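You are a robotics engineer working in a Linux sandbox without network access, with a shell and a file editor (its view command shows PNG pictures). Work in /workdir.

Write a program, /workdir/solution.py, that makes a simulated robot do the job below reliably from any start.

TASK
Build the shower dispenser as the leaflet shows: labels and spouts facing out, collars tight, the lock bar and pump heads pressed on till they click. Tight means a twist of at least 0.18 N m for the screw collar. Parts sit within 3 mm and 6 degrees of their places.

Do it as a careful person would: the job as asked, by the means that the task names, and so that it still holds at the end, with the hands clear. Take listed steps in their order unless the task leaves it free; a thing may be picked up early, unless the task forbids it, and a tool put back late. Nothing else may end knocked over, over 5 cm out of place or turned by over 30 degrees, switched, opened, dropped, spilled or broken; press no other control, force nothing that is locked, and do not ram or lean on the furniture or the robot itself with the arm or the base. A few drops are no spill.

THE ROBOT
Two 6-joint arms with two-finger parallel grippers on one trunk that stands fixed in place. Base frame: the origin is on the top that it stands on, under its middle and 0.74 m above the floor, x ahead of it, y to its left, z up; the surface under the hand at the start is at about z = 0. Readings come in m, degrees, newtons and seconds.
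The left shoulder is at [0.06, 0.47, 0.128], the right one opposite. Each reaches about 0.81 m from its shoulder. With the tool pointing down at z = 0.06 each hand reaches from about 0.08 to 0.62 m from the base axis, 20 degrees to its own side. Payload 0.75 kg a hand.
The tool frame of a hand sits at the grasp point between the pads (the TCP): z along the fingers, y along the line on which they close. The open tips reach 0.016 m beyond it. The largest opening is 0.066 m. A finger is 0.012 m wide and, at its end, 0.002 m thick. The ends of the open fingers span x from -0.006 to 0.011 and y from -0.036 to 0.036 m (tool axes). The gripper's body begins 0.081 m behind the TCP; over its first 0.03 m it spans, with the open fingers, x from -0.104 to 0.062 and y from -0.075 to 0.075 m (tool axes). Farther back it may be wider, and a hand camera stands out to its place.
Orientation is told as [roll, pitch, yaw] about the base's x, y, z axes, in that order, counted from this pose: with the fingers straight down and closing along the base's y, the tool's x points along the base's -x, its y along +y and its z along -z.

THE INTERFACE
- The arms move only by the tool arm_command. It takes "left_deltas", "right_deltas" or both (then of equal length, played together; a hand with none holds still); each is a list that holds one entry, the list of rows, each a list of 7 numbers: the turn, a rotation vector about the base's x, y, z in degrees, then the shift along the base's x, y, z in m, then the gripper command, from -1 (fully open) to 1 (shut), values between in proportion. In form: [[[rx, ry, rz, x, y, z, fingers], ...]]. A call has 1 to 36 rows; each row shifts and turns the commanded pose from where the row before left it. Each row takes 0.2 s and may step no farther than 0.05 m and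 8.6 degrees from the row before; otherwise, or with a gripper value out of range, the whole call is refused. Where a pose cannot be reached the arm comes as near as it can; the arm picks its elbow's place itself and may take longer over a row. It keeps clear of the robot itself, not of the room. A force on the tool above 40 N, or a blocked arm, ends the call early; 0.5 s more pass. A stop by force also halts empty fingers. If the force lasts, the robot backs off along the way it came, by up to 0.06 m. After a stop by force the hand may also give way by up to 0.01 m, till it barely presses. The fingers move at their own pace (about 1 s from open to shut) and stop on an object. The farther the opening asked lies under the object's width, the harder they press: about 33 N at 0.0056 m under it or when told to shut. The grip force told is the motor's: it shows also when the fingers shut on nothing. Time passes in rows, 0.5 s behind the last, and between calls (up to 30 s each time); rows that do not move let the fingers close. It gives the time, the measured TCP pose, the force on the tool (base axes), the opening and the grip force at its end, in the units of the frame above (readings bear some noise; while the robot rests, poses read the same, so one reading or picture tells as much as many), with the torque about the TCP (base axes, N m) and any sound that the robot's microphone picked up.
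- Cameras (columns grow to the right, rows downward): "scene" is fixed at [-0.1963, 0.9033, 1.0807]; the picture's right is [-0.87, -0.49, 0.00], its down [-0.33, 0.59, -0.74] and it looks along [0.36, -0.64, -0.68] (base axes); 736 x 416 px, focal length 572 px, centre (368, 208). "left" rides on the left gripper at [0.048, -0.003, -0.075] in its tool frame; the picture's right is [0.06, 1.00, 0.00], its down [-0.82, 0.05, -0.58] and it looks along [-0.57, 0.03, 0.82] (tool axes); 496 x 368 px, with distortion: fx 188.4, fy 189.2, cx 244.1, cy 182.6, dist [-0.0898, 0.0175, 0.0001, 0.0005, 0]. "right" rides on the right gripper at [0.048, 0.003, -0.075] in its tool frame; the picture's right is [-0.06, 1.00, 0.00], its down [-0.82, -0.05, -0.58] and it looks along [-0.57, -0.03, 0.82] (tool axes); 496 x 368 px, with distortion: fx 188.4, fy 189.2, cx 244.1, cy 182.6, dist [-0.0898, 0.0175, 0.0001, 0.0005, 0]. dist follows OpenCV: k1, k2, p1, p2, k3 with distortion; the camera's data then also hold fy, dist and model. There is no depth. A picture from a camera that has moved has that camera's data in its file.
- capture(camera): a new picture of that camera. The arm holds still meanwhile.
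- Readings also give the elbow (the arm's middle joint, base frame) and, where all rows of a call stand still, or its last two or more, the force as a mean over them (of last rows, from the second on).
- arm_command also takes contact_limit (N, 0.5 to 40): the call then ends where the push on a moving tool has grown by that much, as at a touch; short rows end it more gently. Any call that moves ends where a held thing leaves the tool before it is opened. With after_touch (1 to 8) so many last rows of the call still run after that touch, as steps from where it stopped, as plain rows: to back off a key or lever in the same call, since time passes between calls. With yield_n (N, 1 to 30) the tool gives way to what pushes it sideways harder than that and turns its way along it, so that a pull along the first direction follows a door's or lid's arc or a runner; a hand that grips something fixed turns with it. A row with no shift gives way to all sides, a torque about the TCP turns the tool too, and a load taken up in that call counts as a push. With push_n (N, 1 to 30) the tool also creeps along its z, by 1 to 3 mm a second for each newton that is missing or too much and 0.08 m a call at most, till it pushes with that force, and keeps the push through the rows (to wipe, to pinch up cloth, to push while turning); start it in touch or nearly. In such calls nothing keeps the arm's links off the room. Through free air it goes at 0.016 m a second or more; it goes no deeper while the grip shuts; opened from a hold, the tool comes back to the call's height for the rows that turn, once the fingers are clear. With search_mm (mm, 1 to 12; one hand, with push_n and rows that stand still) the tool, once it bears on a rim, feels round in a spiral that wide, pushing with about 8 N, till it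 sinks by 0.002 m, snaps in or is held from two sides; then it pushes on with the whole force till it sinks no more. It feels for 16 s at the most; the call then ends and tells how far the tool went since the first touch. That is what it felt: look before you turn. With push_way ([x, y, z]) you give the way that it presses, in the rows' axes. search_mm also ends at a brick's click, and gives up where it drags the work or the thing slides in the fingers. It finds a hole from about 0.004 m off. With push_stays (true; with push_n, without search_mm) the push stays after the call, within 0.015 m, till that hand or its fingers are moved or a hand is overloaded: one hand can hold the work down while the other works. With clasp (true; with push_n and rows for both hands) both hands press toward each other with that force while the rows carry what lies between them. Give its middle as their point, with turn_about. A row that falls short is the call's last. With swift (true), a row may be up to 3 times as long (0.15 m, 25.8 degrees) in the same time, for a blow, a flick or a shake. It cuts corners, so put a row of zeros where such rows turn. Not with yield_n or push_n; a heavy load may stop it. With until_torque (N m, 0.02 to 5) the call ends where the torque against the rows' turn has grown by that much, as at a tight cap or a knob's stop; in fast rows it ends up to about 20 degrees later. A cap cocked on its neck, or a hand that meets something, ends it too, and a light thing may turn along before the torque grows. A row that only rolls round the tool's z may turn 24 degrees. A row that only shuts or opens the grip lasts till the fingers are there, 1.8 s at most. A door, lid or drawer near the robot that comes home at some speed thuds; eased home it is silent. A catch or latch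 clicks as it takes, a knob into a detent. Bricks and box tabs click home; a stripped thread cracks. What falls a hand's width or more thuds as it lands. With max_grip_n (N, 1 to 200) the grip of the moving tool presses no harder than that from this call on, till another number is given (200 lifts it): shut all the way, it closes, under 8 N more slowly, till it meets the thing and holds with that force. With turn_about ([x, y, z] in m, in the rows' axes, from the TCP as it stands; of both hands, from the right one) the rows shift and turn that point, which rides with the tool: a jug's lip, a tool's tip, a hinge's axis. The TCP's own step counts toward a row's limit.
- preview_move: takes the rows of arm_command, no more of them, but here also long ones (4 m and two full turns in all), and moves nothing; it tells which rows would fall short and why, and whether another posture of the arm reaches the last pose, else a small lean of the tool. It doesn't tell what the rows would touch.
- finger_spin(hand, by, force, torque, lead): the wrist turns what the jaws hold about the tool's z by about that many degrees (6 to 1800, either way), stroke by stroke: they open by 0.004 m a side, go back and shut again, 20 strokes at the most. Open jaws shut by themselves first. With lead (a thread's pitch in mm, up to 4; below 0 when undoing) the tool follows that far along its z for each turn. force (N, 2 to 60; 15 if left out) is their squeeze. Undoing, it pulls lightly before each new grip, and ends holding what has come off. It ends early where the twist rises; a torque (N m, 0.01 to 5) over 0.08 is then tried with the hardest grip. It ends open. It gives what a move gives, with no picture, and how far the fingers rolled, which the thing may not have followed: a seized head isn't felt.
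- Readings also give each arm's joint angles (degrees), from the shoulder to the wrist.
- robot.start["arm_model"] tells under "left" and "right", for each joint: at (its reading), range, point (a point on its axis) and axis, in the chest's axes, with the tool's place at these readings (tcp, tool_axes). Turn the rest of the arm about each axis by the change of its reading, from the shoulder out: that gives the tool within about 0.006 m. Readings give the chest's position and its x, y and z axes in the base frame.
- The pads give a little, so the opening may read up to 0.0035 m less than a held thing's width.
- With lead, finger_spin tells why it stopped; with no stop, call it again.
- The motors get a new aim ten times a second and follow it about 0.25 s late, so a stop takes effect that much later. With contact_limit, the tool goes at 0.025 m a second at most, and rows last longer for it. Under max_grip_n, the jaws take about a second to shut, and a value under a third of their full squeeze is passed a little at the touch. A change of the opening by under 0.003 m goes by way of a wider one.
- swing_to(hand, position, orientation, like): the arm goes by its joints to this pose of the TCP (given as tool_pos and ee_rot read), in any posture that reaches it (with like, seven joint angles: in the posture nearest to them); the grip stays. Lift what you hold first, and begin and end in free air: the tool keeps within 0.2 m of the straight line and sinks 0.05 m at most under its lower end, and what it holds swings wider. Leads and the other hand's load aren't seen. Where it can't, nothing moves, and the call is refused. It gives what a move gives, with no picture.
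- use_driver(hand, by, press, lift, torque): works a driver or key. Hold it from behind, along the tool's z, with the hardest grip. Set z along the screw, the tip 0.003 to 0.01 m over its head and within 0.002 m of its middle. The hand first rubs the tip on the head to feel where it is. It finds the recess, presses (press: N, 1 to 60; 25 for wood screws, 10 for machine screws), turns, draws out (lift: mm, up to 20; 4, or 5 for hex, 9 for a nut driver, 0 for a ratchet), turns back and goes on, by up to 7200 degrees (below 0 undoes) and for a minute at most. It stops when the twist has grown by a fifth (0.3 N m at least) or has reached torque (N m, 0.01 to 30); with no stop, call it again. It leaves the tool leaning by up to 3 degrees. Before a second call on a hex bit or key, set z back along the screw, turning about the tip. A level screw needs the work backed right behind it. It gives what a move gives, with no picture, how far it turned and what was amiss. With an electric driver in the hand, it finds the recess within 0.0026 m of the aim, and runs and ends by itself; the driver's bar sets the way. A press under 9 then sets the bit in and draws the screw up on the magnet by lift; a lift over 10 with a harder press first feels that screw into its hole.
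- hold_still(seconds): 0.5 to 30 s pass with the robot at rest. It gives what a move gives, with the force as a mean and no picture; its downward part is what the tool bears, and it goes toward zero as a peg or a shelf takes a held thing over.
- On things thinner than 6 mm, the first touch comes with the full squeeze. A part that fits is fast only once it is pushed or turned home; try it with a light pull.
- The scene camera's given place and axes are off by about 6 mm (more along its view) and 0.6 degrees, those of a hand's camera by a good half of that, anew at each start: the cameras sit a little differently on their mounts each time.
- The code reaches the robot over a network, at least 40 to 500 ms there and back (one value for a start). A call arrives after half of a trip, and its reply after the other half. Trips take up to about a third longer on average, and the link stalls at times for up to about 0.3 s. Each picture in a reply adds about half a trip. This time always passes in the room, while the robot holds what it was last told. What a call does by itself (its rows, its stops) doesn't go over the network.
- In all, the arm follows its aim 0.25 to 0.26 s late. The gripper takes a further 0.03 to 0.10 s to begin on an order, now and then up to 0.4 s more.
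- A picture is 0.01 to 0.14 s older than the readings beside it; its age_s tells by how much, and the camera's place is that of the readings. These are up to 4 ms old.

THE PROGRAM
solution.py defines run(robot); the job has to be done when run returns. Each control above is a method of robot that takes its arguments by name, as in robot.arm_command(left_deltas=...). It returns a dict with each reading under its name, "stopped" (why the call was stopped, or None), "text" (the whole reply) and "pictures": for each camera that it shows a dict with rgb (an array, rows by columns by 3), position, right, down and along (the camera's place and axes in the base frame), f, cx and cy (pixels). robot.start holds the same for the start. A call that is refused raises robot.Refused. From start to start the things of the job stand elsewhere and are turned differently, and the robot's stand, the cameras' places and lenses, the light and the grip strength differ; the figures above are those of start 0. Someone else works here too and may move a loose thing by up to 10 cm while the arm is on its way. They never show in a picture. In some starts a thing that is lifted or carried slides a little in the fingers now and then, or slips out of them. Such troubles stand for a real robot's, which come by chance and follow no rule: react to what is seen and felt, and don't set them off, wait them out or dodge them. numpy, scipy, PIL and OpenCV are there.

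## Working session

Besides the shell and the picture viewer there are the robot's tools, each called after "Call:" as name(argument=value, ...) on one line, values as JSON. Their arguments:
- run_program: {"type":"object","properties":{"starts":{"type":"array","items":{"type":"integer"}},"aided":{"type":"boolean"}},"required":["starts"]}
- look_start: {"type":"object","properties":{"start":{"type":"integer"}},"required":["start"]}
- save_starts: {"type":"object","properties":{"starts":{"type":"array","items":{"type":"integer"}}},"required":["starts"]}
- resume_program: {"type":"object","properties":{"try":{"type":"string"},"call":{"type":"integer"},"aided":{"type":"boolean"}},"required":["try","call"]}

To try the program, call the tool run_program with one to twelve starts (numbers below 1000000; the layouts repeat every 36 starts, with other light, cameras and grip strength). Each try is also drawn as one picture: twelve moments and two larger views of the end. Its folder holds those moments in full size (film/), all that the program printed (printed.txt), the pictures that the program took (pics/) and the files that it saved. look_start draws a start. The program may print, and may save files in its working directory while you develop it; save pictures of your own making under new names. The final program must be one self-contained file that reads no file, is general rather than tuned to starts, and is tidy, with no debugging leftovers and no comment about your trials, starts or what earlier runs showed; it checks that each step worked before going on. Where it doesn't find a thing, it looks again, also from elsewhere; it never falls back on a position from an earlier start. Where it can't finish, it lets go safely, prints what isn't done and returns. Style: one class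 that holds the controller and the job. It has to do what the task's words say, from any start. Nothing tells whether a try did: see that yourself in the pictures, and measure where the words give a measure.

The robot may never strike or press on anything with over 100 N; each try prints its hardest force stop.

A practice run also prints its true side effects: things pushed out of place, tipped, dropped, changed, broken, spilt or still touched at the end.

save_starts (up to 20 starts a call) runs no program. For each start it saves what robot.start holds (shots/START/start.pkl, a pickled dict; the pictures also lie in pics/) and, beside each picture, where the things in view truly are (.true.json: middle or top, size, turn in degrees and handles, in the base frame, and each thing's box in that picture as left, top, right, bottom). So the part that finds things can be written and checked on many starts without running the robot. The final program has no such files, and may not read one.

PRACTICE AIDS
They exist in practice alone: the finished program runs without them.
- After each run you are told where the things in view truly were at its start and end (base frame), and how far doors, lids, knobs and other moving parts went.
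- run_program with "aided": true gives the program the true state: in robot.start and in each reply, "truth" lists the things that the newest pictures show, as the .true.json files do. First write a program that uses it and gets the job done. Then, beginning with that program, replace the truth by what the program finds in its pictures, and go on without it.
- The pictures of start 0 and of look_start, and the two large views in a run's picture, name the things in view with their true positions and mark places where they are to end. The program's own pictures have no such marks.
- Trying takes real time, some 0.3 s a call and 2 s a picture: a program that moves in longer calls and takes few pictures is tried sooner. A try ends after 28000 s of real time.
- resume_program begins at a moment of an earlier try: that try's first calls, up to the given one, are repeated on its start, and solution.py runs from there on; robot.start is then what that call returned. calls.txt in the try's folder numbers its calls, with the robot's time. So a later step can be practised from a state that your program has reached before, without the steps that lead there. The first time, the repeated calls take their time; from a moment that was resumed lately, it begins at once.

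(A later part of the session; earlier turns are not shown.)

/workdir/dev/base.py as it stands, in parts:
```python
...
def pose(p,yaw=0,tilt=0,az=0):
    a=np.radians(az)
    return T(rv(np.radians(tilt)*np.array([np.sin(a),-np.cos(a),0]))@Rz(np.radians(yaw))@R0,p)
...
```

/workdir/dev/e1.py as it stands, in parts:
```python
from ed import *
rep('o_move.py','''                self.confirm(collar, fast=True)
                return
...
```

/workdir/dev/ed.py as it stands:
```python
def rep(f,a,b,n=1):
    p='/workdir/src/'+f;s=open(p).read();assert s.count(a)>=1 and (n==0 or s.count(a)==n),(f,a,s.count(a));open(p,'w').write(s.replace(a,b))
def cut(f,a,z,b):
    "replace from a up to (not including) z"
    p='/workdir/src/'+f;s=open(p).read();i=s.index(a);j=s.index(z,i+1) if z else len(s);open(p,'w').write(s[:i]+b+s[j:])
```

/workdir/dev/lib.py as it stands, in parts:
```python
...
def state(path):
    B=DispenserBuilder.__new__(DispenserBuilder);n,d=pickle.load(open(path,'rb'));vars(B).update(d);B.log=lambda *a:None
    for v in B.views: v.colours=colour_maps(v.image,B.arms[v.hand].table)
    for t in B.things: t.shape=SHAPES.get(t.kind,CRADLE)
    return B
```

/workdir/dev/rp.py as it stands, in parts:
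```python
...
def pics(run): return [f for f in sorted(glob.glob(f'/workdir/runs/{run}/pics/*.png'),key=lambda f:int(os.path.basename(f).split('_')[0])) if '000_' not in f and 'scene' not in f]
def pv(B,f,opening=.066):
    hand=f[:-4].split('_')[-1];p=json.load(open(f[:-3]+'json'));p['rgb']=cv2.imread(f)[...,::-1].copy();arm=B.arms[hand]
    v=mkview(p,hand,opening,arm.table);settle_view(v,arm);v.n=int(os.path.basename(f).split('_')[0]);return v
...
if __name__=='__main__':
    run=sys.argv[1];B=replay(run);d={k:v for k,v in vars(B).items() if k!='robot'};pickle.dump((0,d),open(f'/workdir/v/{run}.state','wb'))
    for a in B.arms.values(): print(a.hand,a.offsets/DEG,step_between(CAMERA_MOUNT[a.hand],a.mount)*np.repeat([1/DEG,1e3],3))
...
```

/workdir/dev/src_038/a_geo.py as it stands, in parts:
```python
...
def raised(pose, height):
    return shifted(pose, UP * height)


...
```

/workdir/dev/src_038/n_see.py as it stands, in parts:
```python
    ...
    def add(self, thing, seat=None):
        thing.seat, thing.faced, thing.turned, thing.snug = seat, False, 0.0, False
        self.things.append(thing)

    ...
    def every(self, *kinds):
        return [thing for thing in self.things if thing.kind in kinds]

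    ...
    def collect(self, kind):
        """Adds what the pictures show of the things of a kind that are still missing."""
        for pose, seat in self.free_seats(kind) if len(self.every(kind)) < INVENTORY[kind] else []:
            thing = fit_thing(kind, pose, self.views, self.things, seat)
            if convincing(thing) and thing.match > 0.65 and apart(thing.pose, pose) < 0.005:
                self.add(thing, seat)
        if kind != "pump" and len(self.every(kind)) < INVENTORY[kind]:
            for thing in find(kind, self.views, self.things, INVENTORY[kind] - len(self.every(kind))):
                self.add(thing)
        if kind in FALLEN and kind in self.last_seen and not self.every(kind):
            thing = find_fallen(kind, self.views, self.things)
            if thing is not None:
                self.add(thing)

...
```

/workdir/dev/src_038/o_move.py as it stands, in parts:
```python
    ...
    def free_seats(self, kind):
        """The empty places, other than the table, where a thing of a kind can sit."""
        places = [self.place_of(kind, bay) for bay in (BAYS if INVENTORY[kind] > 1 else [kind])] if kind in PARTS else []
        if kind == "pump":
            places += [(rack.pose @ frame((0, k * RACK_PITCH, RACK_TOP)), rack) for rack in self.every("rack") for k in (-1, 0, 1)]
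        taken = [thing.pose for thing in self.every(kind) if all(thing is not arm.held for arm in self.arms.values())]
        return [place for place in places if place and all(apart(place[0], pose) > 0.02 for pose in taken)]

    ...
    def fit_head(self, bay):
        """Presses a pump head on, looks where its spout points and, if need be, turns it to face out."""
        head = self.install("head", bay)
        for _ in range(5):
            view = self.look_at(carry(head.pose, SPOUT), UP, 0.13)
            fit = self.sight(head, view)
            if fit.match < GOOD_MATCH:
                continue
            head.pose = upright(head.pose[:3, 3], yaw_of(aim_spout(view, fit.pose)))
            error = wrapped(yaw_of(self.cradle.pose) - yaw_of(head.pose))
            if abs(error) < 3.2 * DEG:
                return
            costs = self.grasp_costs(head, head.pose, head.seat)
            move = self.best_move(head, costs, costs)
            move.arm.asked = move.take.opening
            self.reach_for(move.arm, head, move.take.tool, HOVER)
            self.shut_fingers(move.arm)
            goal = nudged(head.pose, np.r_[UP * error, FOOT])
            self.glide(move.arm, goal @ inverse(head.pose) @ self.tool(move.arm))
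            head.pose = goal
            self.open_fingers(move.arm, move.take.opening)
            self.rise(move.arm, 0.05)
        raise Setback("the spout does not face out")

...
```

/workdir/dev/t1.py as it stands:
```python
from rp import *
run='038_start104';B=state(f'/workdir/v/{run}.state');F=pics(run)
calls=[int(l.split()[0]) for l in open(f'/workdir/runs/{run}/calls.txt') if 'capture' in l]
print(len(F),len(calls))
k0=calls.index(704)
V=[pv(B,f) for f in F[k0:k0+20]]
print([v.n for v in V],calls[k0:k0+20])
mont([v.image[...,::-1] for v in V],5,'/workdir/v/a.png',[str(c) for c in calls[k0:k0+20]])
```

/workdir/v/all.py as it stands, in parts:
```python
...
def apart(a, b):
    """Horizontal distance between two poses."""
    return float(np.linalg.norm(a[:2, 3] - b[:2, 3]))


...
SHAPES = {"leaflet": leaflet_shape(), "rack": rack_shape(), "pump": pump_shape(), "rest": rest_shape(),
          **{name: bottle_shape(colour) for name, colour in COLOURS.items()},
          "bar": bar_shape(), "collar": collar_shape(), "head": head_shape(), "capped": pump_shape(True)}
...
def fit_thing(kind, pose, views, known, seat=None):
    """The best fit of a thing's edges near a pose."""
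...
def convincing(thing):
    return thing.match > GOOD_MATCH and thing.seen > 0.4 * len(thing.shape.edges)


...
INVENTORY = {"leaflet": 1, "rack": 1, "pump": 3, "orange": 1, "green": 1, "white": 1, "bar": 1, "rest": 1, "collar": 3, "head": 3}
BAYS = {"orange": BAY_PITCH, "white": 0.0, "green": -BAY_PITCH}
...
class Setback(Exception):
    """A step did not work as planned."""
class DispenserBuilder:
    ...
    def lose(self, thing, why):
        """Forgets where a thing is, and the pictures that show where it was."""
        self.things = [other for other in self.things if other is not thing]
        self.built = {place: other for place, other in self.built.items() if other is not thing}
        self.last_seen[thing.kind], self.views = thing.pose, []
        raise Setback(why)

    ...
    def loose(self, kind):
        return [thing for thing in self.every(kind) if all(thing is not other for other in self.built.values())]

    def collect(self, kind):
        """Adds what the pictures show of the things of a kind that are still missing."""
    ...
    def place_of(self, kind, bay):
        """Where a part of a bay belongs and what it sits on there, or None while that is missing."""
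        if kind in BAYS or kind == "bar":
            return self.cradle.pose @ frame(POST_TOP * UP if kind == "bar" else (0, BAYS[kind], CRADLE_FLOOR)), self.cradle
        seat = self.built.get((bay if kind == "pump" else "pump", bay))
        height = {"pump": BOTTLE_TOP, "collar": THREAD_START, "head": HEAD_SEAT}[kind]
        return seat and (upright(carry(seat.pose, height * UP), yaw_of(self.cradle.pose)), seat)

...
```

View /workdir/v/a.png

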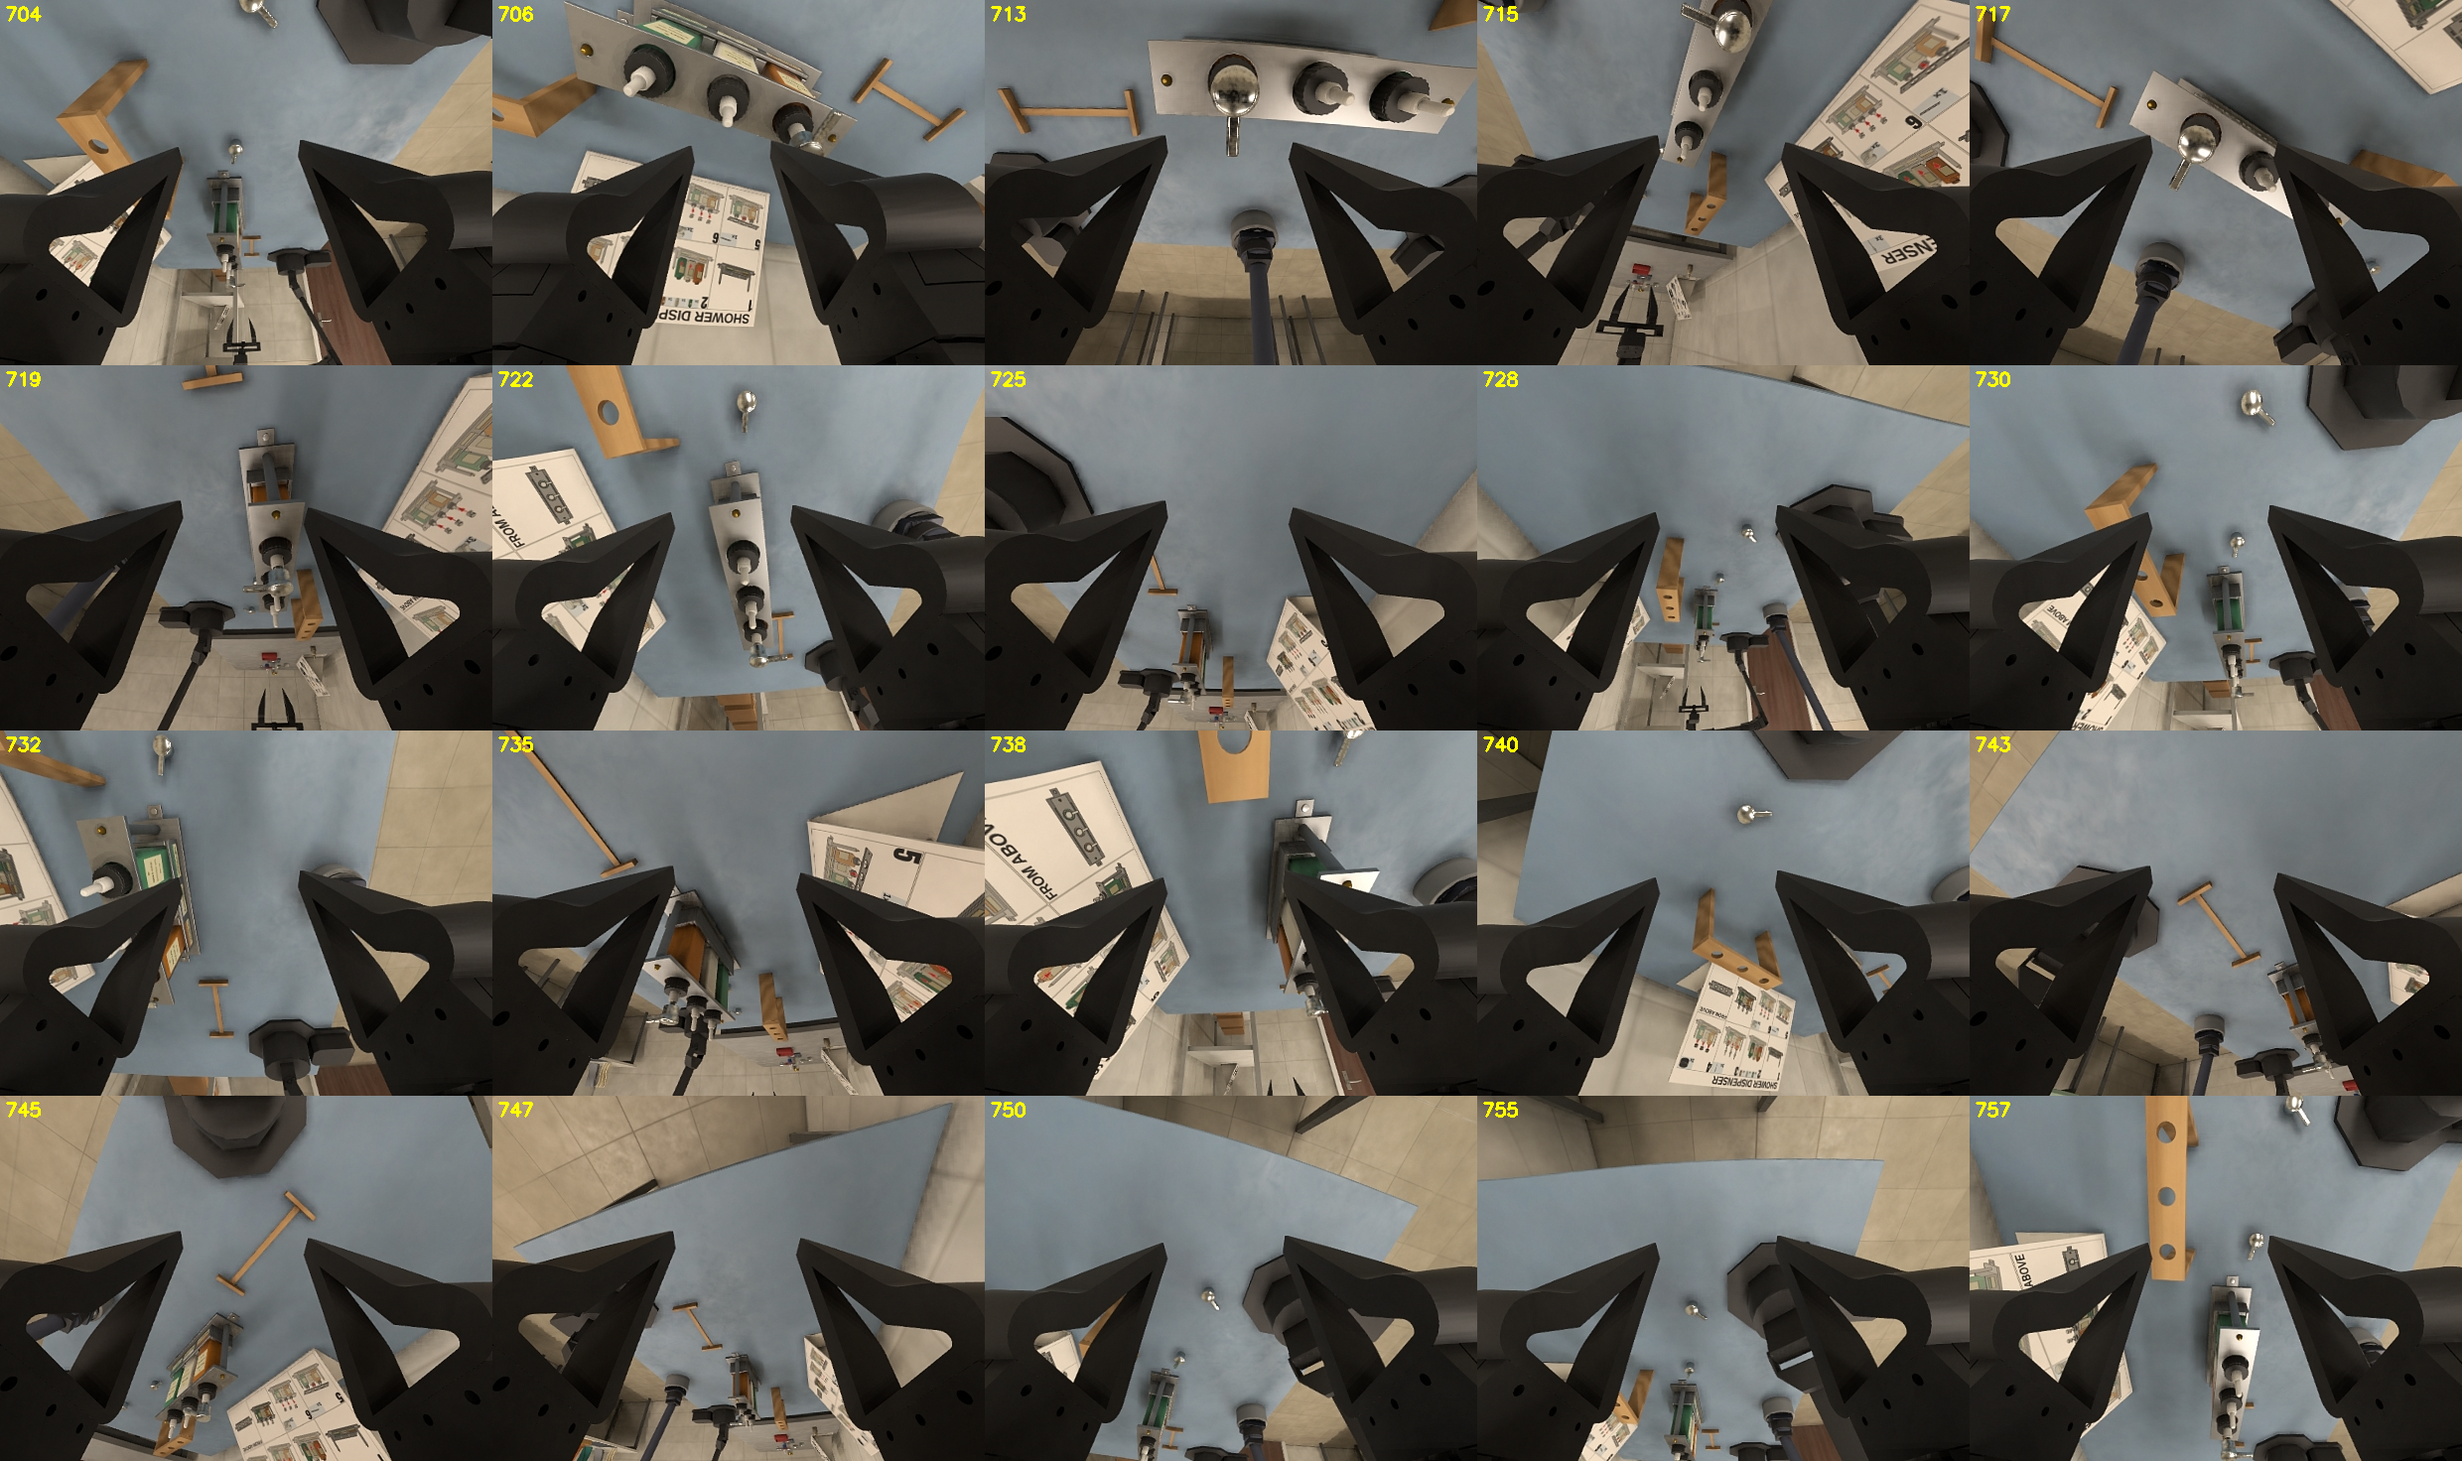

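```bash
cd /workdir/dev; sed -i 's/calls.index(704)/calls.index(624)/; s/k0+20/k0+15/g' t1.py; python3 t1.py; sed -n '685,716p' ../runs/038_start104/calls.txt
```

```text
265 266
[678, 680, 682, 688, 693, 695, 707, 713, 715, 722, 728, 730, 748, 751, 754] [624, 626, 628, 634, 638, 640, 652, 658, 660, 667, 672, 674, 692, 695, 698]
685 1167.8 s arm_command
686 1169.1 s arm_command
687 1170.4 s arm_command
688 1173.1 s arm_command
689 1174.2 s arm_command
690 1175.1 s swing_to
691 1177.2 s arm_command
692 1177.4 s capture
693 1179.5 s arm_command
694 1181.0 s arm_command
695 1181.2 s capture
696 1185.0 s arm_command
697 1186.9 s arm_command
698 1187.1 s capture
699 1188.4 s arm_command
700 1189.3 s swing_to
701 1191.4 s arm_command
702 1193.7 s arm_command
703 1196.2 s arm_command
704 1196.4 s capture
705 1200.7 s arm_command
706 1200.9 s capture
707 1202.3 s arm_command
708 1203.2 s swing_to
709 1204.5 s arm_command
710 1209.0 s arm_command
711 1212.5 s arm_command
712 1214.5 s arm_command
713 1214.6 s capture
714 1219.3 s arm_command
715 1219.5 s capture
716 1223.4 s arm_command
```

View /workdir/v/a.png

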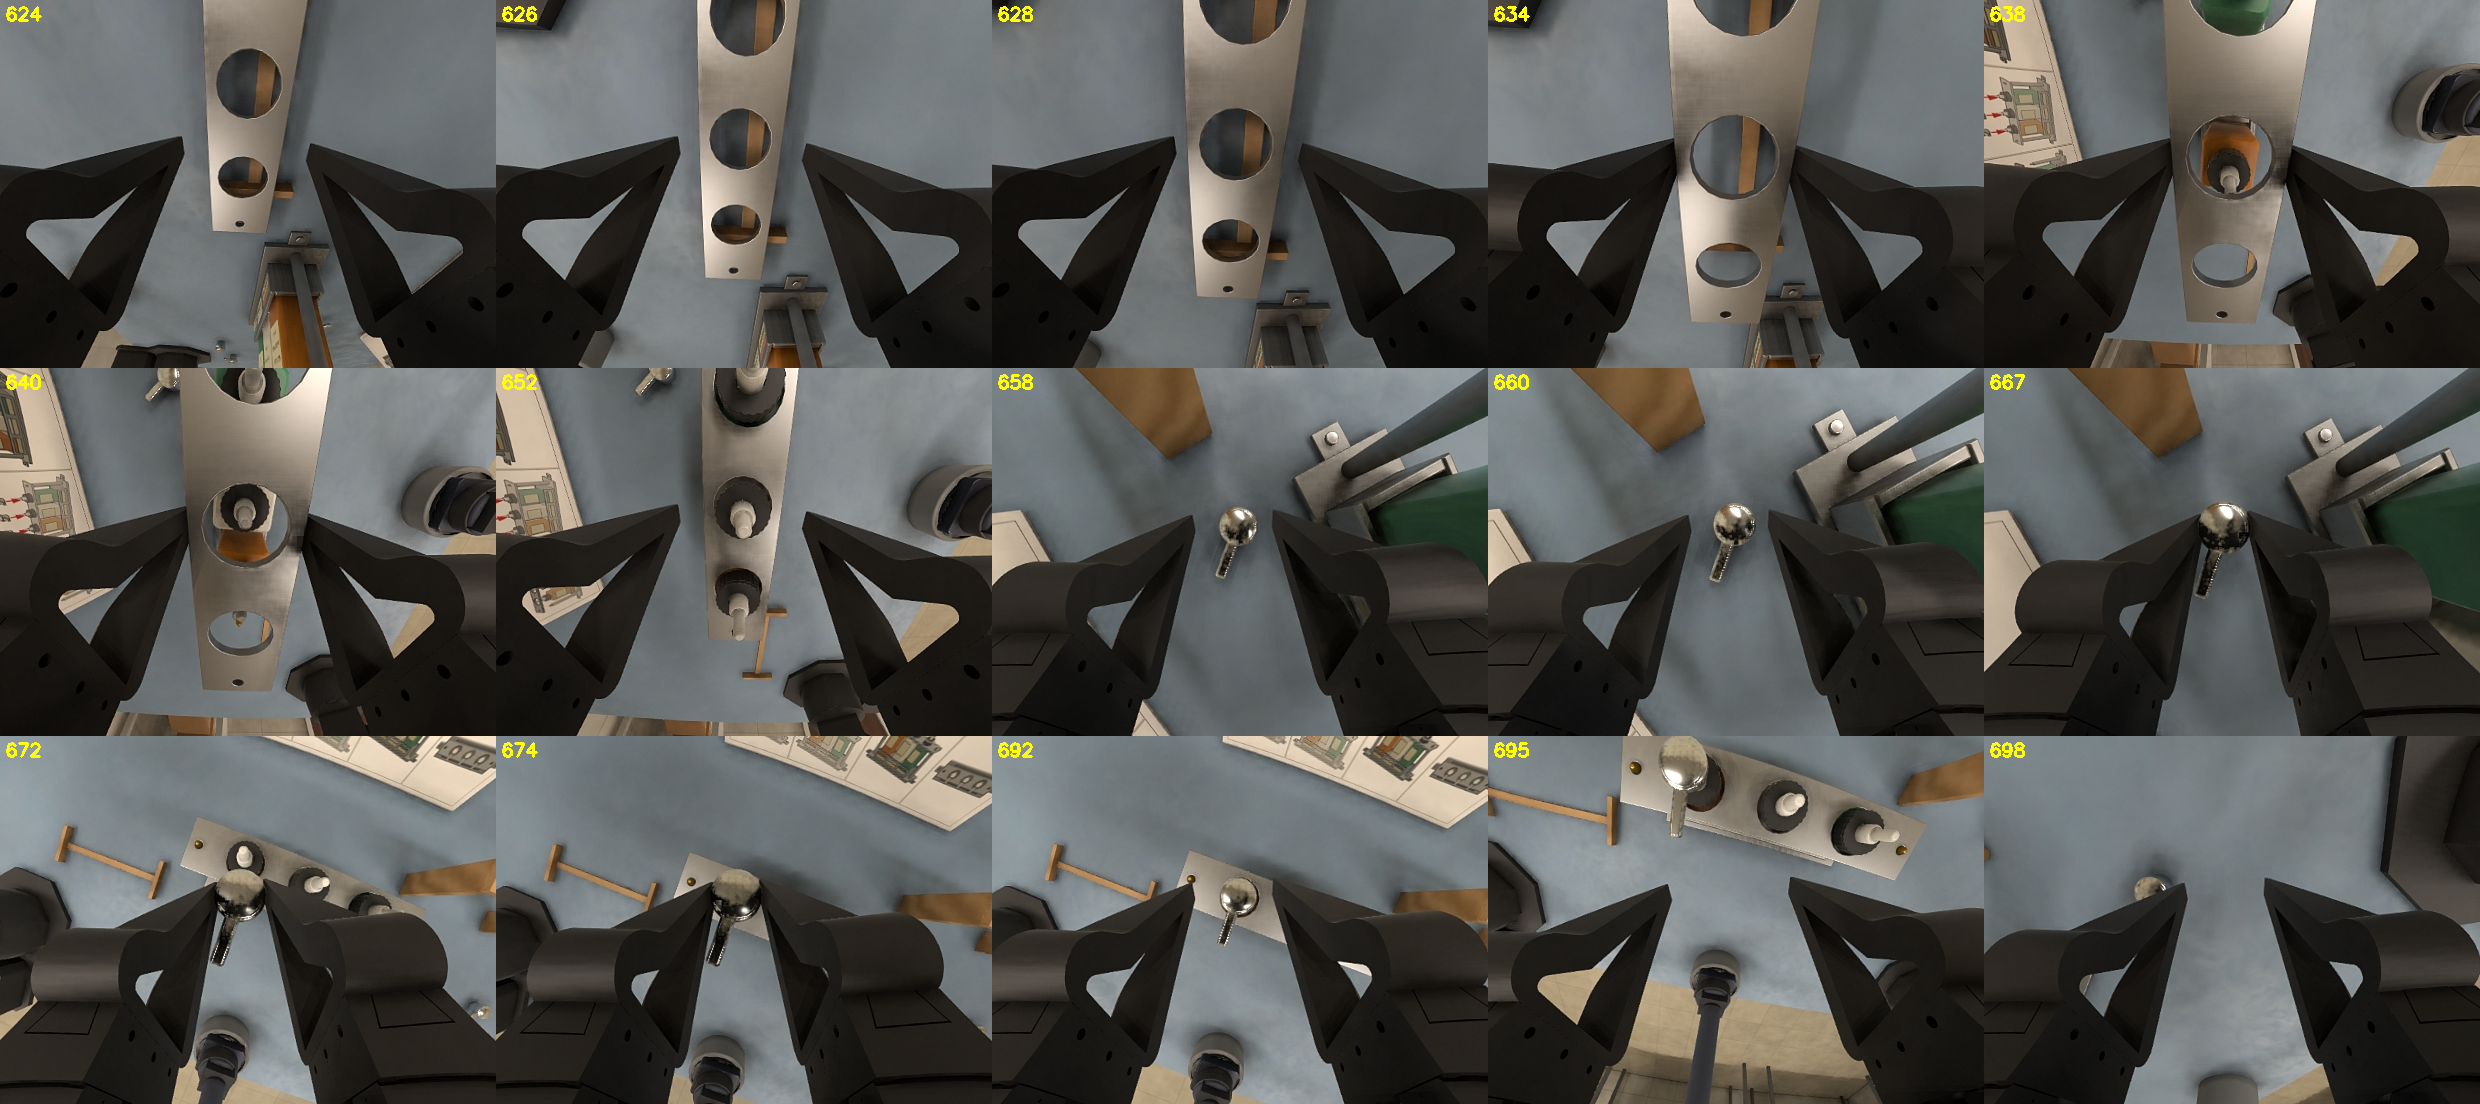

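```bash
cd /workdir/dev; grep -n "def apart" -A3 ../src/a_geo.py; cat > t2.py <<'E'
from rp import *
run='038_start104';B=state(f'/workdir/v/{run}.state');F=pics(run)
calls=[int(l.split()[0]) for l in open(f'/workdir/runs/{run}/calls.txt') if 'capture' in l]
def seat(kind,bay):
    t=max(B.loose(kind),key=lambda t:t.pose[1,3]);t.pose,t.seat=B.place_of(kind,bay);B.built[kind,bay]=t;return t
for b in BAYS: seat(b,b)
for b in BAYS: seat('pump',b)
for b in BAYS: c=seat('collar',b);c.pose=raised(c.pose,-.006);c.seat.shape=SHAPES['capped']
seat('bar','bar');seat('head','orange')
t=max(B.loose('head'),key=lambda t:t.pose[1,3])
try: B.lose(t,'x')
except Setback: pass
base=list(B.things)
for cs in ([704],[722],[730],[728],[713,715,717,719,722],[732],[757]):
    B.things=list(base);B.views=[pv(B,F[calls.index(c)]) for c in cs];B.collect('head')
    print(cs,[(t.pose[:3,3]*1e3,round(t.match,2),t.seen,t.seat and t.seat.kind) for t in B.things[len(base):]])
E
python3 t2.py
```

```text
97:def apart(a, b):
98-    """Horizontal distance between two poses."""
99-    return float(np.linalg.norm(a[:2, 3] - b[:2, 3]))
100-
[704] [(array([295.55,  -2.78, 184.87]), np.float64(0.78), 59, 'pump'), (array([296.36, -71.08, 174.44]), np.float64(0.73), 68, 'pump')]
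[722] [(array([ 265.24, -234.28,    0.03]), np.float64(0.88), 59, None)]
[730] [(array([300.4 ,  -3.24, 176.27]), np.float64(0.7), 69, 'pump')]
[728] []
[713, 715, 717, 719, 722] [(array([ 265.2 , -234.29,    0.  ]), np.float64(0.82), 71, None)]
[732] [(array([ 264.67, -233.82,    0.05]), np.float64(0.93), 64, None)]
[757] [(array([ 265.32, -234.44,   -0.02]), np.float64(0.87), 62, None)]
```

```bash
cd /workdir/dev; cat >> t2.py <<'E'
print('seat fits: false ones and the true one')
h=B.built['head','orange'];B.things=[t for t in base if t is not h]
for c in [c for c in calls if 692<=c<900 and c!=698]:
    v=pv(B,F[calls.index(c)]);out=[]
    for b in BAYS:
        pose,s=B.place_of('head',b);t=fit_thing('head',pose,[v],B.things if b=='orange' else base,s)
        out.append('%s m%.2f/%d p%.1f d%.2f'%(b[0],t.match,t.seen,t.proof,np.linalg.norm((v.pose-pose)[:3,3])) if convincing(t) and t.match>.6 and apart(t.pose,pose)<.005 else '-')
    if out!=['-']*3: print(c,out)
E
python3 t2.py | tail -n +8
```

```text
seat fits: false ones and the true one
692 ['o m0.80/52 p16.3 d0.15', '-', '-']
695 ['o m0.84/54 p23.5 d0.15', '-', '-']
704 ['-', 'w m0.78/59 p4.6 d0.48', 'g m0.73/68 p4.7 d0.41']
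713 ['o m0.81/56 p20.1 d0.13', '-', '-']
715 ['o m0.89/57 p23.5 d0.18', '-', '-']
717 ['o m0.91/57 p22.1 d0.15', '-', '-']
719 ['o m0.83/70 p15.9 d0.21', '-', '-']
722 ['o m0.92/69 p15.4 d0.30', '-', '-']
730 ['-', 'w m0.70/69 p4.2 d0.46', 'g m0.63/63 p3.2 d0.40']
735 ['o m0.85/61 p9.7 d0.30', '-', '-']
738 ['o m0.81/43 p6.3 d0.33', '-', '-']
743 ['o m0.84/61 p7.6 d0.49', '-', '-']
745 ['o m0.79/69 p7.4 d0.41', 'w m0.62/68 p2.8 d0.46', '-']
766 ['o m0.88/58 p6.8 d0.44', 'w m0.69/59 p3.0 d0.49', '-']
768 ['o m0.91/67 p19.6 d0.21', '-', '-']
776 ['o m0.99/67 p22.9 d0.21', '-', '-']
786 ['o m0.78/68 p8.7 d0.27', '-', '-']
791 ['-', 'w m0.64/36 p3.1 d0.27', 'g m0.72/42 p4.7 d0.34']
822 ['o m0.93/61 p4.6 d0.49', '-', '-']
831 ['o m0.91/58 p8.6 d0.49', 'w m0.71/58 p5.3 d0.43', '-']
834 ['o m0.90/62 p7.3 d0.46', '-', '-']
844 ['o m0.90/44 p12.8 d0.25', '-', '-']
854 ['o m0.83/33 p13.2 d0.15', '-', '-']
857 ['o m0.92/66 p15.1 d0.27', '-', '-']
860 ['o m0.87/69 p13.7 d0.27', '-', '-']
866 ['-', 'w m0.61/39 p2.6 d0.31', '-']
868 ['-', 'w m0.72/60 p3.8 d0.46', 'g m0.64/62 p2.8 d0.40']
871 ['o m0.94/70 p17.0 d0.27', 'w m0.74/64 p7.8 d0.33', '-']
877 ['o m0.93/43 p7.7 d0.47', '-', '-']
887 ['-', 'w m0.75/59 p4.7 d0.46', '-']
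892 ['o m0.95/65 p29.8 d0.16', '-', '-']
897 ['o m0.83/68 p11.5 d0.34', 'w m0.80/33 p4.9 d0.40', '-']
```

```bash
cd /workdir/dev; python3 - <<'E'
from ed import *
cut('n_see.py','''        """Adds what the pictures show of the things of a kind that are still missing."""''','''        if kind != "pump" and len(self.every(kind))''','''        """Adds what the pictures show of the things of a kind that are still missing.

        One of them is looked for on top of another part only near the place where it was lost.
        """
        for pose, seat in self.free_seats(kind):
            likely = seat.seat is None or kind in self.last_seen and np.linalg.norm((pose - self.last_seen[kind])[:3, 3]) < 0.15
            if likely and len(self.every(kind)) < INVENTORY[kind]:
                thing = fit_thing(kind, pose, self.views, self.things, seat)
                if convincing(thing) and thing.match > 0.65 and thing.proof > 10 and apart(thing.pose, pose) < 0.005:
                    self.add(thing, seat)
''')
rep('o_move.py','raise Setback("the spout does not face out")','self.lose(head, "the spout was not seen to face out")')
E
python3 t2.py | head -7; python3 rp.py 038_start107 | tail -16; cd ..; python3 dev/mk.py; rm -rf dev/src_039; cp -r src dev/src_039
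```

```text
[704] [(array([ 264.54, -235.03,   -0.  ]), np.float64(0.93), 67, None)]
[722] [(array([ 265.24, -234.28,    0.03]), np.float64(0.88), 59, None)]
[730] [(array([ 264.44, -234.78,    0.  ]), np.float64(0.94), 68, None)]
[728] []
[713, 715, 717, 719, 722] [(array([ 265.2 , -234.29,    0.  ]), np.float64(0.82), 71, None)]
[732] [(array([ 264.67, -233.82,    0.05]), np.float64(0.93), 64, None)]
[757] [(array([ 265.32, -234.44,   -0.02]), np.float64(0.87), 62, None)]
leaflet [645.36  85.01   0.15] -6 m0.84/225
rack [ 402.47 -288.06    0.41] 0 m0.77/325
pump [ 402.78 -347.78  136.87] 0 m0.74/492
pump [ 402.57 -287.94  137.07] 0 m0.73/466
pump [ 402.51 -228.05  136.65] 0 m0.72/493
orange [170.61 305.25   0.25] 44 m0.80/350
green [431.56 115.72   0.18] 42 m0.72/483
white [146.5  160.21   0.26] -30 m0.75/398
bar [437.98 474.95  -0.6 ] -6 m0.92/450
rest [245.83 219.18  -0.64] 0 m0.85/331
collar [ 314.5  -197.99    0.32] 0 m0.96/483
collar [ 165.23 -313.54    1.33] 0 m0.87/445
collar [ 282.48 -318.54    0.67] 0 m0.92/488
head [463.02 -46.31  -0.09] 162 m0.92/541
head [382.29  27.48  -0.29] -11 m0.88/499
head [ 553.16 -219.62    0.53] -31 m0.87/402
1947 lines
```

Call:
run_program(starts=[108,109,110,111,112,113,114,115])

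```text
start 108: the program ran to its end; ended at 1296 s after 789 calls; force stops 0; side effects: none; picture: runs/039_start108/film.png
truly, at the start (base frame, m): orange dispenser bottle middle [0.428, 0.224, 0.071], turned -115.0 degrees; dip tube pump middle [0.345, -0.08, 0.094], turned -90.0 degrees; white dispenser bottle middle [0.392, 0.439, 0.071], turned -28.0 degrees; dip tube pump middle [0.345, -0.14, 0.094], turned -90.0 degrees; green dispenser bottle middle [0.112, 0.225, 0.071], turned 33.0 degrees; dip tube pump middle [0.345, -0.2, 0.094], turned -90.0 degrees; screw collar middle [0.284, -0.206, 0.009], turned -160.0 degrees; pump head middle [0.001, -0.16, 0.011], turned -35.0 degrees; screw collar middle [0.402, 0.085, 0.009], turned -13.0 degrees; pump head middle [0.425, -0.091, 0.011], turned 150.0 degrees; screw collar middle [0.126, 0.13, 0.009], turned 116.0 degrees; pump head middle [0.059, 0.1, 0.011], turned -74.0 degrees; lock bar middle [0.295, 0.335, 0.012], turned -12.0 degrees; leaflet middle [0.595, 0.179, 0.133], turned -87.0 degrees
truly, at the end (base frame, m): orange dispenser bottle middle [0.25, 0.218, 0.079], turned -93.0 degrees; white dispenser bottle middle [0.25, 0.15, 0.079], turned -92.0 degrees; green dispenser bottle middle [0.25, 0.082, 0.079], turned -93.0 degrees; dip tube pump middle [0.25, 0.082, 0.106], turned -47.0 degrees; screw collar middle [0.25, 0.082, 0.146], turned -99.0 degrees; pump head middle [0.237, 0.081, 0.186], turned -88.0 degrees; screw collar middle [0.25, 0.15, 0.146], turned -38.0 degrees; pump head middle [0.237, 0.15, 0.186], turned -90.0 degrees; screw collar middle [0.25, 0.218, 0.146], turned 124.0 degrees; pump head middle [0.237, 0.218, 0.186], turned -89.0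 degrees; lock bar middle [0.25, 0.15, 0.137], turned -90.0 degrees
The dispenser is built.

start 109: the program ran to its end; ended at 1395 s after 905 calls; force stops 0; side effects: none; picture: runs/039_start109/film.png
truly, at the start (base frame, m): orange dispenser bottle middle [0.404, 0.105, 0.071], turned -105.0 degrees; dip tube pump middle [0.395, -0.33, 0.094], turned -90.0 degrees; white dispenser bottle middle [0.363, 0.39, 0.071], turned -141.0 degrees; dip tube pump middle [0.395, -0.39, 0.094], turned -90.0 degrees; green dispenser bottle middle [0.452, -0.107, 0.071], turned -31.0 degrees; dip tube pump middle [0.395, -0.45, 0.094], turned -90.0 degrees; screw collar middle [0.184, -0.038, 0.009], turned 48.0 degrees; pump head middle [0.312, -0.427, 0.011], turned 112.0 degrees; screw collar middle [0.252, -0.502, 0.009], turned -121.0 degrees; pump head middle [0.19, -0.223, 0.011], turned 171.0 degrees; screw collar middle [0.371, -0.146, 0.009], turned 125.0 degrees; pump head middle [0.424, -0.19, 0.011], turned 180.0 degrees; lock bar middle [0.264, 0.357, 0.014], turned 97.0 degrees; leaflet middle [0.629, -0.147, 0.133], turned -89.0 degrees
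truly, at the end (base frame, m): orange dispenser bottle middle [0.3, -0.032, 0.079], turned -93.0 degrees; dip tube pump middle [0.3, -0.032, 0.106], turned -47.0 degrees; white dispenser bottle middle [0.3, -0.1, 0.079], turned -92.0 degrees; dip tube pump middle [0.301, -0.1, 0.106], turned -47.0 degrees; green dispenser bottle middle [0.3, -0.168, 0.079], turned -93.0 degrees; dip tube pump middle [0.3, -0.168, 0.106], turned -50.0 degrees; screw collar middle [0.3, -0.032, 0.146], turned 42.0 degrees; pump head middle [0.288, -0.168, 0.186], turned -90.0 degrees; screw collar middle [0.3, -0.168, 0.146], turned -69.0 degrees; pump head middle [0.288, -0.1, 0.186], turned -89.0 degrees; screw collar middle [0.3, -0.1, 0.146], turned 49.0 degrees; pump head middle [0.287, -0.032, 0.186], turned -88.0 degrees; lock bar middle [0.3, -0.1, 0.137], turned -90.0 degrees
Setback: the fingers came off the collar
Setback: the head is not where it was
The dispenser is built.

start 110: the program ran to its end; ended at 1225 s after 784 calls; force stops 0; side effects: none; picture: runs/039_start110/film.png
truly, at the start (base frame, m): orange dispenser bottle middle [0.438, 0.153, 0.071], turned 66.0 degrees; dip tube pump middle [0.345, -0.28, 0.094], turned -90.0 degrees; white dispenser bottle middle [0.362, 0.42, 0.071], turned -131.0 degrees; dip tube pump middle [0.345, -0.34, 0.094], turned -90.0 degrees; green dispenser bottle middle [0.103, -0.027, 0.071], turned -64.0 degrees; dip tube pump middle [0.345, -0.4, 0.094], turned -90.0 degrees; screw collar middle [0.202, -0.438, 0.009], turned 107.0 degrees; pump head middle [0.431, -0.084, 0.011], turned -15.0 degrees; screw collar middle [0.414, -0.171, 0.009], turned 11.0 degrees; pump head middle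 [0.396, -0.002, 0.011], turned -162.0 degrees; screw collar middle [0.43, -0.49, 0.009], turned -26.0 degrees; pump head middle [0.363, -0.07, 0.011], turned 74.0 degrees; lock bar middle [0.124, 0.241, 0.011], turned -29.0 degrees; leaflet middle [0.6, -0.088, 0.133], turned -93.0 degrees
truly, at the end (base frame, m): orange dispenser bottle middle [0.25, 0.018, 0.079], turned -93.0 degrees; dip tube pump middle [0.25, 0.019, 0.106], turned -54.0 degrees; white dispenser bottle middle [0.251, -0.049, 0.079], turned -91.0 degrees; dip tube pump middle [0.251, -0.049, 0.106], turned -68.0 degrees; green dispenser bottle middle [0.25, -0.118, 0.079], turned -92.0 degrees; dip tube pump middle [0.25, -0.118, 0.106], turned -52.0 degrees; screw collar middle [0.251, -0.049, 0.146], turned 125.0 degrees; pump head middle [0.237, -0.118, 0.186], turned -92.0 degrees; screw collar middle [0.25, 0.018, 0.146], turned 23.0 degrees; pump head middle [0.237, 0.018, 0.186], turned -89.0 degrees; screw collar middle [0.25, -0.118, 0.146], turned 21.0 degrees; pump head middle [0.238, -0.05, 0.186], turned -90.0 degrees; lock bar middle [0.25, -0.05, 0.137], turned 90.0 degrees
Setback: the fingers came off the collar
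The dispenser is built.

start 111: the program ran to its end; ended at 1253 s after 783 calls; force stops 0; side effects: none; picture: runs/039_start111/film.png
truly, at the start (base frame, m): orange dispenser bottle middle [0.322, 0.157, 0.071], turned 119.0 degrees; dip tube pump middle [0.345, -0.18, 0.094], turned -90.0 degrees; white dispenser bottle middle [0.344, 0.442, 0.071], turned 60.0 degrees; dip tube pump middle [0.345, -0.24, 0.094], turned -90.0 degrees; green dispenser bottle middle [0.282, 0.306, 0.071], turned -179.0 degrees; dip tube pump middle [0.345, -0.3, 0.094], turned -90.0 degrees; screw collar middle [0.371, 0.049, 0.009], turned -33.0 degrees; pump head middle [0.206, -0.383, 0.011], turned -86.0 degrees; screw collar middle [0.086, 0.01, 0.009], turned -86.0 degrees; pump head middle [0.448, -0.206, 0.011], turned -127.0 degrees; screw collar middle [0.356, -0.054, 0.009], turned 127.0 degrees; pump head middle [0.123, -0.101, 0.011], turned 22.0 degrees; lock bar middle [0.057, 0.231, 0.003], turned 170.0 degrees; leaflet middle [0.601, 0.013, 0.133], turned -88.0 degrees
truly, at the end (base frame, m): orange dispenser bottle middle [0.25, 0.118, 0.079], turned -92.0 degrees; dip tube pump middle [0.25, 0.117, 0.106], turned -47.0 degrees; white dispenser bottle middle [0.25, 0.05, 0.079], turned -92.0 degrees; dip tube pump middle [0.25, 0.049, 0.106], turned -64.0 degrees; green dispenser bottle middle [0.25, -0.018, 0.079], turned -93.0 degrees; dip tube pump middle [0.249, -0.018, 0.106], turned -49.0 degrees; screw collar middle [0.25, 0.05, 0.146], turned 152.0 degrees; pump head middle [0.237, -0.018, 0.186], turned -89.0 degrees; screw collar middle [0.25, 0.118, 0.146], turned -149.0 degrees; pump head middle [0.237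, 0.05, 0.186], turned -90.0 degrees; screw collar middle [0.25, -0.018, 0.146], turned 137.0 degrees; pump head middle [0.238, 0.117, 0.186], turned -90.0 degrees; lock bar middle [0.25, 0.05, 0.137], turned 90.0 degrees
Setback: the collar is not where it was
The dispenser is built.

start 112: the program ran to its end; ended at 1400 s after 792 calls; force stops 0; side effects: none; picture: runs/039_start112/film.png
truly, at the start (base frame, m): orange dispenser bottle middle [0.259, 0.149, 0.071], turned -122.0 degrees; dip tube pump middle [0.345, -0.38, 0.094], turned -90.0 degrees; white dispenser bottle middle [0.151, -0.007, 0.071], turned -25.0 degrees; dip tube pump middle [0.345, -0.44, 0.094], turned -90.0 degrees; green dispenser bottle middle [0.368, -0.047, 0.071], turned 66.0 degrees; dip tube pump middle [0.345, -0.5, 0.094], turned -90.0 degrees; screw collar middle [0.353, -0.32, 0.009], turned -155.0 degrees; pump head middle [0.386, -0.131, 0.011], turned -98.0 degrees; screw collar middle [0.424, -0.293, 0.009], turned -101.0 degrees; pump head middle [0.124, -0.125, 0.011], turned -178.0 degrees; screw collar middle [0.197, -0.625, 0.009], turned -88.0 degrees; pump head middle [0.351, -0.201, 0.011], turned -120.0 degrees; lock bar middle [0.189, 0.288, 0.014], turned -9.0 degrees; leaflet middle [0.576, -0.19, 0.133], turned -88.0 degrees
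truly, at the end (base frame, m): orange dispenser bottle middle [0.249, -0.082, 0.079], turned -91.0 degrees; dip tube pump middle [0.249, -0.083, 0.106], turned -37.0 degrees; white dispenser bottle middle [0.251, -0.149, 0.079], turned -90.0 degrees; dip tube pump middle [0.251, -0.15, 0.106], turned -51.0 degrees; green dispenser bottle middle [0.249, -0.218, 0.079], turned -91.0 degrees; dip tube pump middle [0.249, -0.218, 0.106], turned -47.0 degrees; screw collar middle [0.251, -0.149, 0.146], turned -170.0 degrees; pump head middle [0.237, -0.083, 0.186], turned -90.0 degrees; screw collar middle [0.249, -0.082, 0.146], turned -92.0 degrees; pump head middle [0.239, -0.15, 0.186], turned -90.0 degrees; screw collar middle [0.249, -0.218, 0.146], turned -7.0 degrees; pump head middle [0.237, -0.219, 0.186], turned -89.0 degrees; lock bar middle [0.25, -0.15, 0.137], turned -90.0 degrees; leaflet middle [0.576, -0.19, 0.133], turned -88.0 degrees
The dispenser is built.

start 113: the program ran to its end; ended at 1263 s after 788 calls; force stops 0; side effects: none; picture: runs/039_start113/film.png
truly, at the start (base frame, m): orange dispenser bottle middle [0.102, -0.01, 0.071], turned -145.0 degrees; dip tube pump middle [0.345, -0.38, 0.094], turned -90.0 degrees; white dispenser bottle middle [0.472, 0.23, 0.071], turned -68.0 degrees; dip tube pump middle [0.345, -0.44, 0.094], turned -90.0 degrees; green dispenser bottle middle [0.332, 0.005, 0.071], turned -17.0 degrees; dip tube pump middle [0.345, -0.5, 0.094], turned -90.0 degrees; screw collar middle [0.03, -0.246, 0.009], turned 40.0 degrees; pump head middle [0.145, -0.242, 0.011], turned -153.0 degrees; screw collar middle [0.466, -0.271, 0.009], turned -64.0 degrees; pump head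 middle [0.273, -0.599, 0.011], turned 81.0 degrees; screw collar middle [0.193, -0.122, 0.009], turned 87.0 degrees; pump head middle [0.361, -0.261, 0.011], turned 169.0 degrees; lock bar middle [0.096, 0.269, 0.003], turned 43.0 degrees
truly, at the end (base frame, m): orange dispenser bottle middle [0.25, -0.082, 0.079], turned -93.0 degrees; white dispenser bottle middle [0.25, -0.15, 0.079], turned -93.0 degrees; green dispenser bottle middle [0.25, -0.217, 0.079], turned -91.0 degrees; dip tube pump middle [0.25, -0.218, 0.106], turned -17.0 degrees; screw collar middle [0.25, -0.15, 0.146], turned -12.0 degrees; pump head middle [0.238, -0.082, 0.186], turned -90.0 degrees; screw collar middle [0.25, -0.217, 0.146], turned 28.0 degrees; pump head middle [0.237, -0.218, 0.187], turned -90.0 degrees; screw collar middle [0.25, -0.082, 0.146], turned -38.0 degrees; pump head middle [0.238, -0.15, 0.187], turned -93.0 degrees; lock bar middle [0.25, -0.15, 0.137], turned 90.0 degrees
The dispenser is built.

start 114: the program ran to its end; ended at 1756 s after 1004 calls; force stops 0; side effects: none; picture: runs/039_start114/film.png
truly, at the start (base frame, m): orange dispenser bottle middle [0.201, 0.259, 0.071], turned -66.0 degrees; dip tube pump middle [0.395, -0.13, 0.094], turned -90.0 degrees; white dispenser bottle middle [0.375, 0.234, 0.071], turned 69.0 degrees; dip tube pump middle [0.395, -0.19, 0.094], turned -90.0 degrees; green dispenser bottle middle [0.374, 0.036, 0.071], turned -92.0 degrees; dip tube pump middle [0.395, -0.25, 0.094], turned -90.0 degrees; screw collar middle [0.17, 0.045, 0.009], turned 117.0 degrees; pump head middle [0.599, -0.203, 0.011], turned -98.0 degrees; screw collar middle [0.486, -0.002, 0.009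], turned -35.0 degrees; pump head middle [0.187, -0.045, 0.011], turned 18.0 degrees; screw collar middle [0.116, -0.134, 0.009], turned 92.0 degrees; pump head middle [0.381, -0.343, 0.011], turned -4.0 degrees; lock bar middle [0.494, 0.205, 0.003], turned -76.0 degrees
truly, at the end (base frame, m): orange dispenser bottle middle [0.3, 0.168, 0.079], turned -93.0 degrees; dip tube pump middle [0.3, 0.168, 0.106], turned -105.0 degrees; white dispenser bottle middle [0.3, 0.1, 0.079], turned -93.0 degrees; dip tube pump middle [0.299, 0.1, 0.106], turned -33.0 degrees; green dispenser bottle middle [0.3, 0.032, 0.079], turned -92.0 degrees; dip tube pump middle [0.3, 0.032, 0.106], turned -64.0 degrees; screw collar middle [0.3, 0.168, 0.146], turned 130.0 degrees; pump head middle [0.286, 0.1, 0.186], turned -88.0 degrees; screw collar middle [0.3, 0.1, 0.146], turned -46.0 degrees; pump head middle [0.287, 0.168, 0.186], turned -90.0 degrees; screw collar middle [0.3, 0.032, 0.146], turned 98.0 degrees; pump head middle [0.288, 0.032, 0.186], turned -88.0 degrees; lock bar middle [0.3, 0.1, 0.137], turned -90.0 degrees
Setback: the head is not where it was
The dispenser is built.

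start 115: the program ran to its end; ended at 1528 s after 832 calls; force stops 0; side effects: none; picture: runs/039_start115/film.png
truly, at the start (base frame, m): orange dispenser bottle middle [0.104, 0.172, 0.071], turned 83.0 degrees; dip tube pump middle [0.395, -0.28, 0.094], turned -90.0 degrees; white dispenser bottle middle [0.28, 0.136, 0.071], turned -8.0 degrees; dip tube pump middle [0.395, -0.34, 0.094], turned -90.0 degrees; green dispenser bottle middle [0.151, 0.003, 0.071], turned 174.0 degrees; dip tube pump middle [0.395, -0.4, 0.094], turned -90.0 degrees; screw collar middle [0.387, 0.042, 0.009], turned 147.0 degrees; pump head middle [0.072, -0.32, 0.011], turned -138.0 degrees; screw collar middle [0.151, -0.216, 0.009], turned -135.0 degrees; pump head middle [0.219, -0.35, 0.011], turned -96.0 degrees; screw collar middle [0.29, -0.534, 0.009], turned 14.0 degrees; pump head middle [0.29, -0.385, 0.011], turned 157.0 degrees; lock bar middle [0.25, 0.371, 0.017], turned -95.0 degrees; leaflet middle [0.635, 0.087, 0.133], turned -83.0 degrees
truly, at the end (base frame, m): orange dispenser bottle middle [0.3, 0.018, 0.079], turned -93.0 degrees; dip tube pump middle [0.299, 0.018, 0.106], turned -52.0 degrees; white dispenser bottle middle [0.3, -0.05, 0.079], turned -93.0 degrees; dip tube pump middle [0.3, -0.05, 0.106], turned -50.0 degrees; green dispenser bottle middle [0.3, -0.118, 0.079], turned -90.0 degrees; dip tube pump middle [0.3, -0.118, 0.106], turned -44.0 degrees; screw collar middle [0.3, 0.018, 0.146], turned -44.0 degrees; pump head middle [0.287, 0.019, 0.186], turned -92.0 degrees; screw collar middle [0.3, -0.05, 0.146], turned -160.0 degrees; pump head middle [0.288, -0.05, 0.186], turned -92.0 degrees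; screw collar middle [0.3, -0.118, 0.146], turned 68.0 degrees; pump head middle [0.287, -0.119, 0.186], turned -89.0 degrees; lock bar middle [0.3, -0.05, 0.137], turned 90.0 degrees
The dispenser is built.
```

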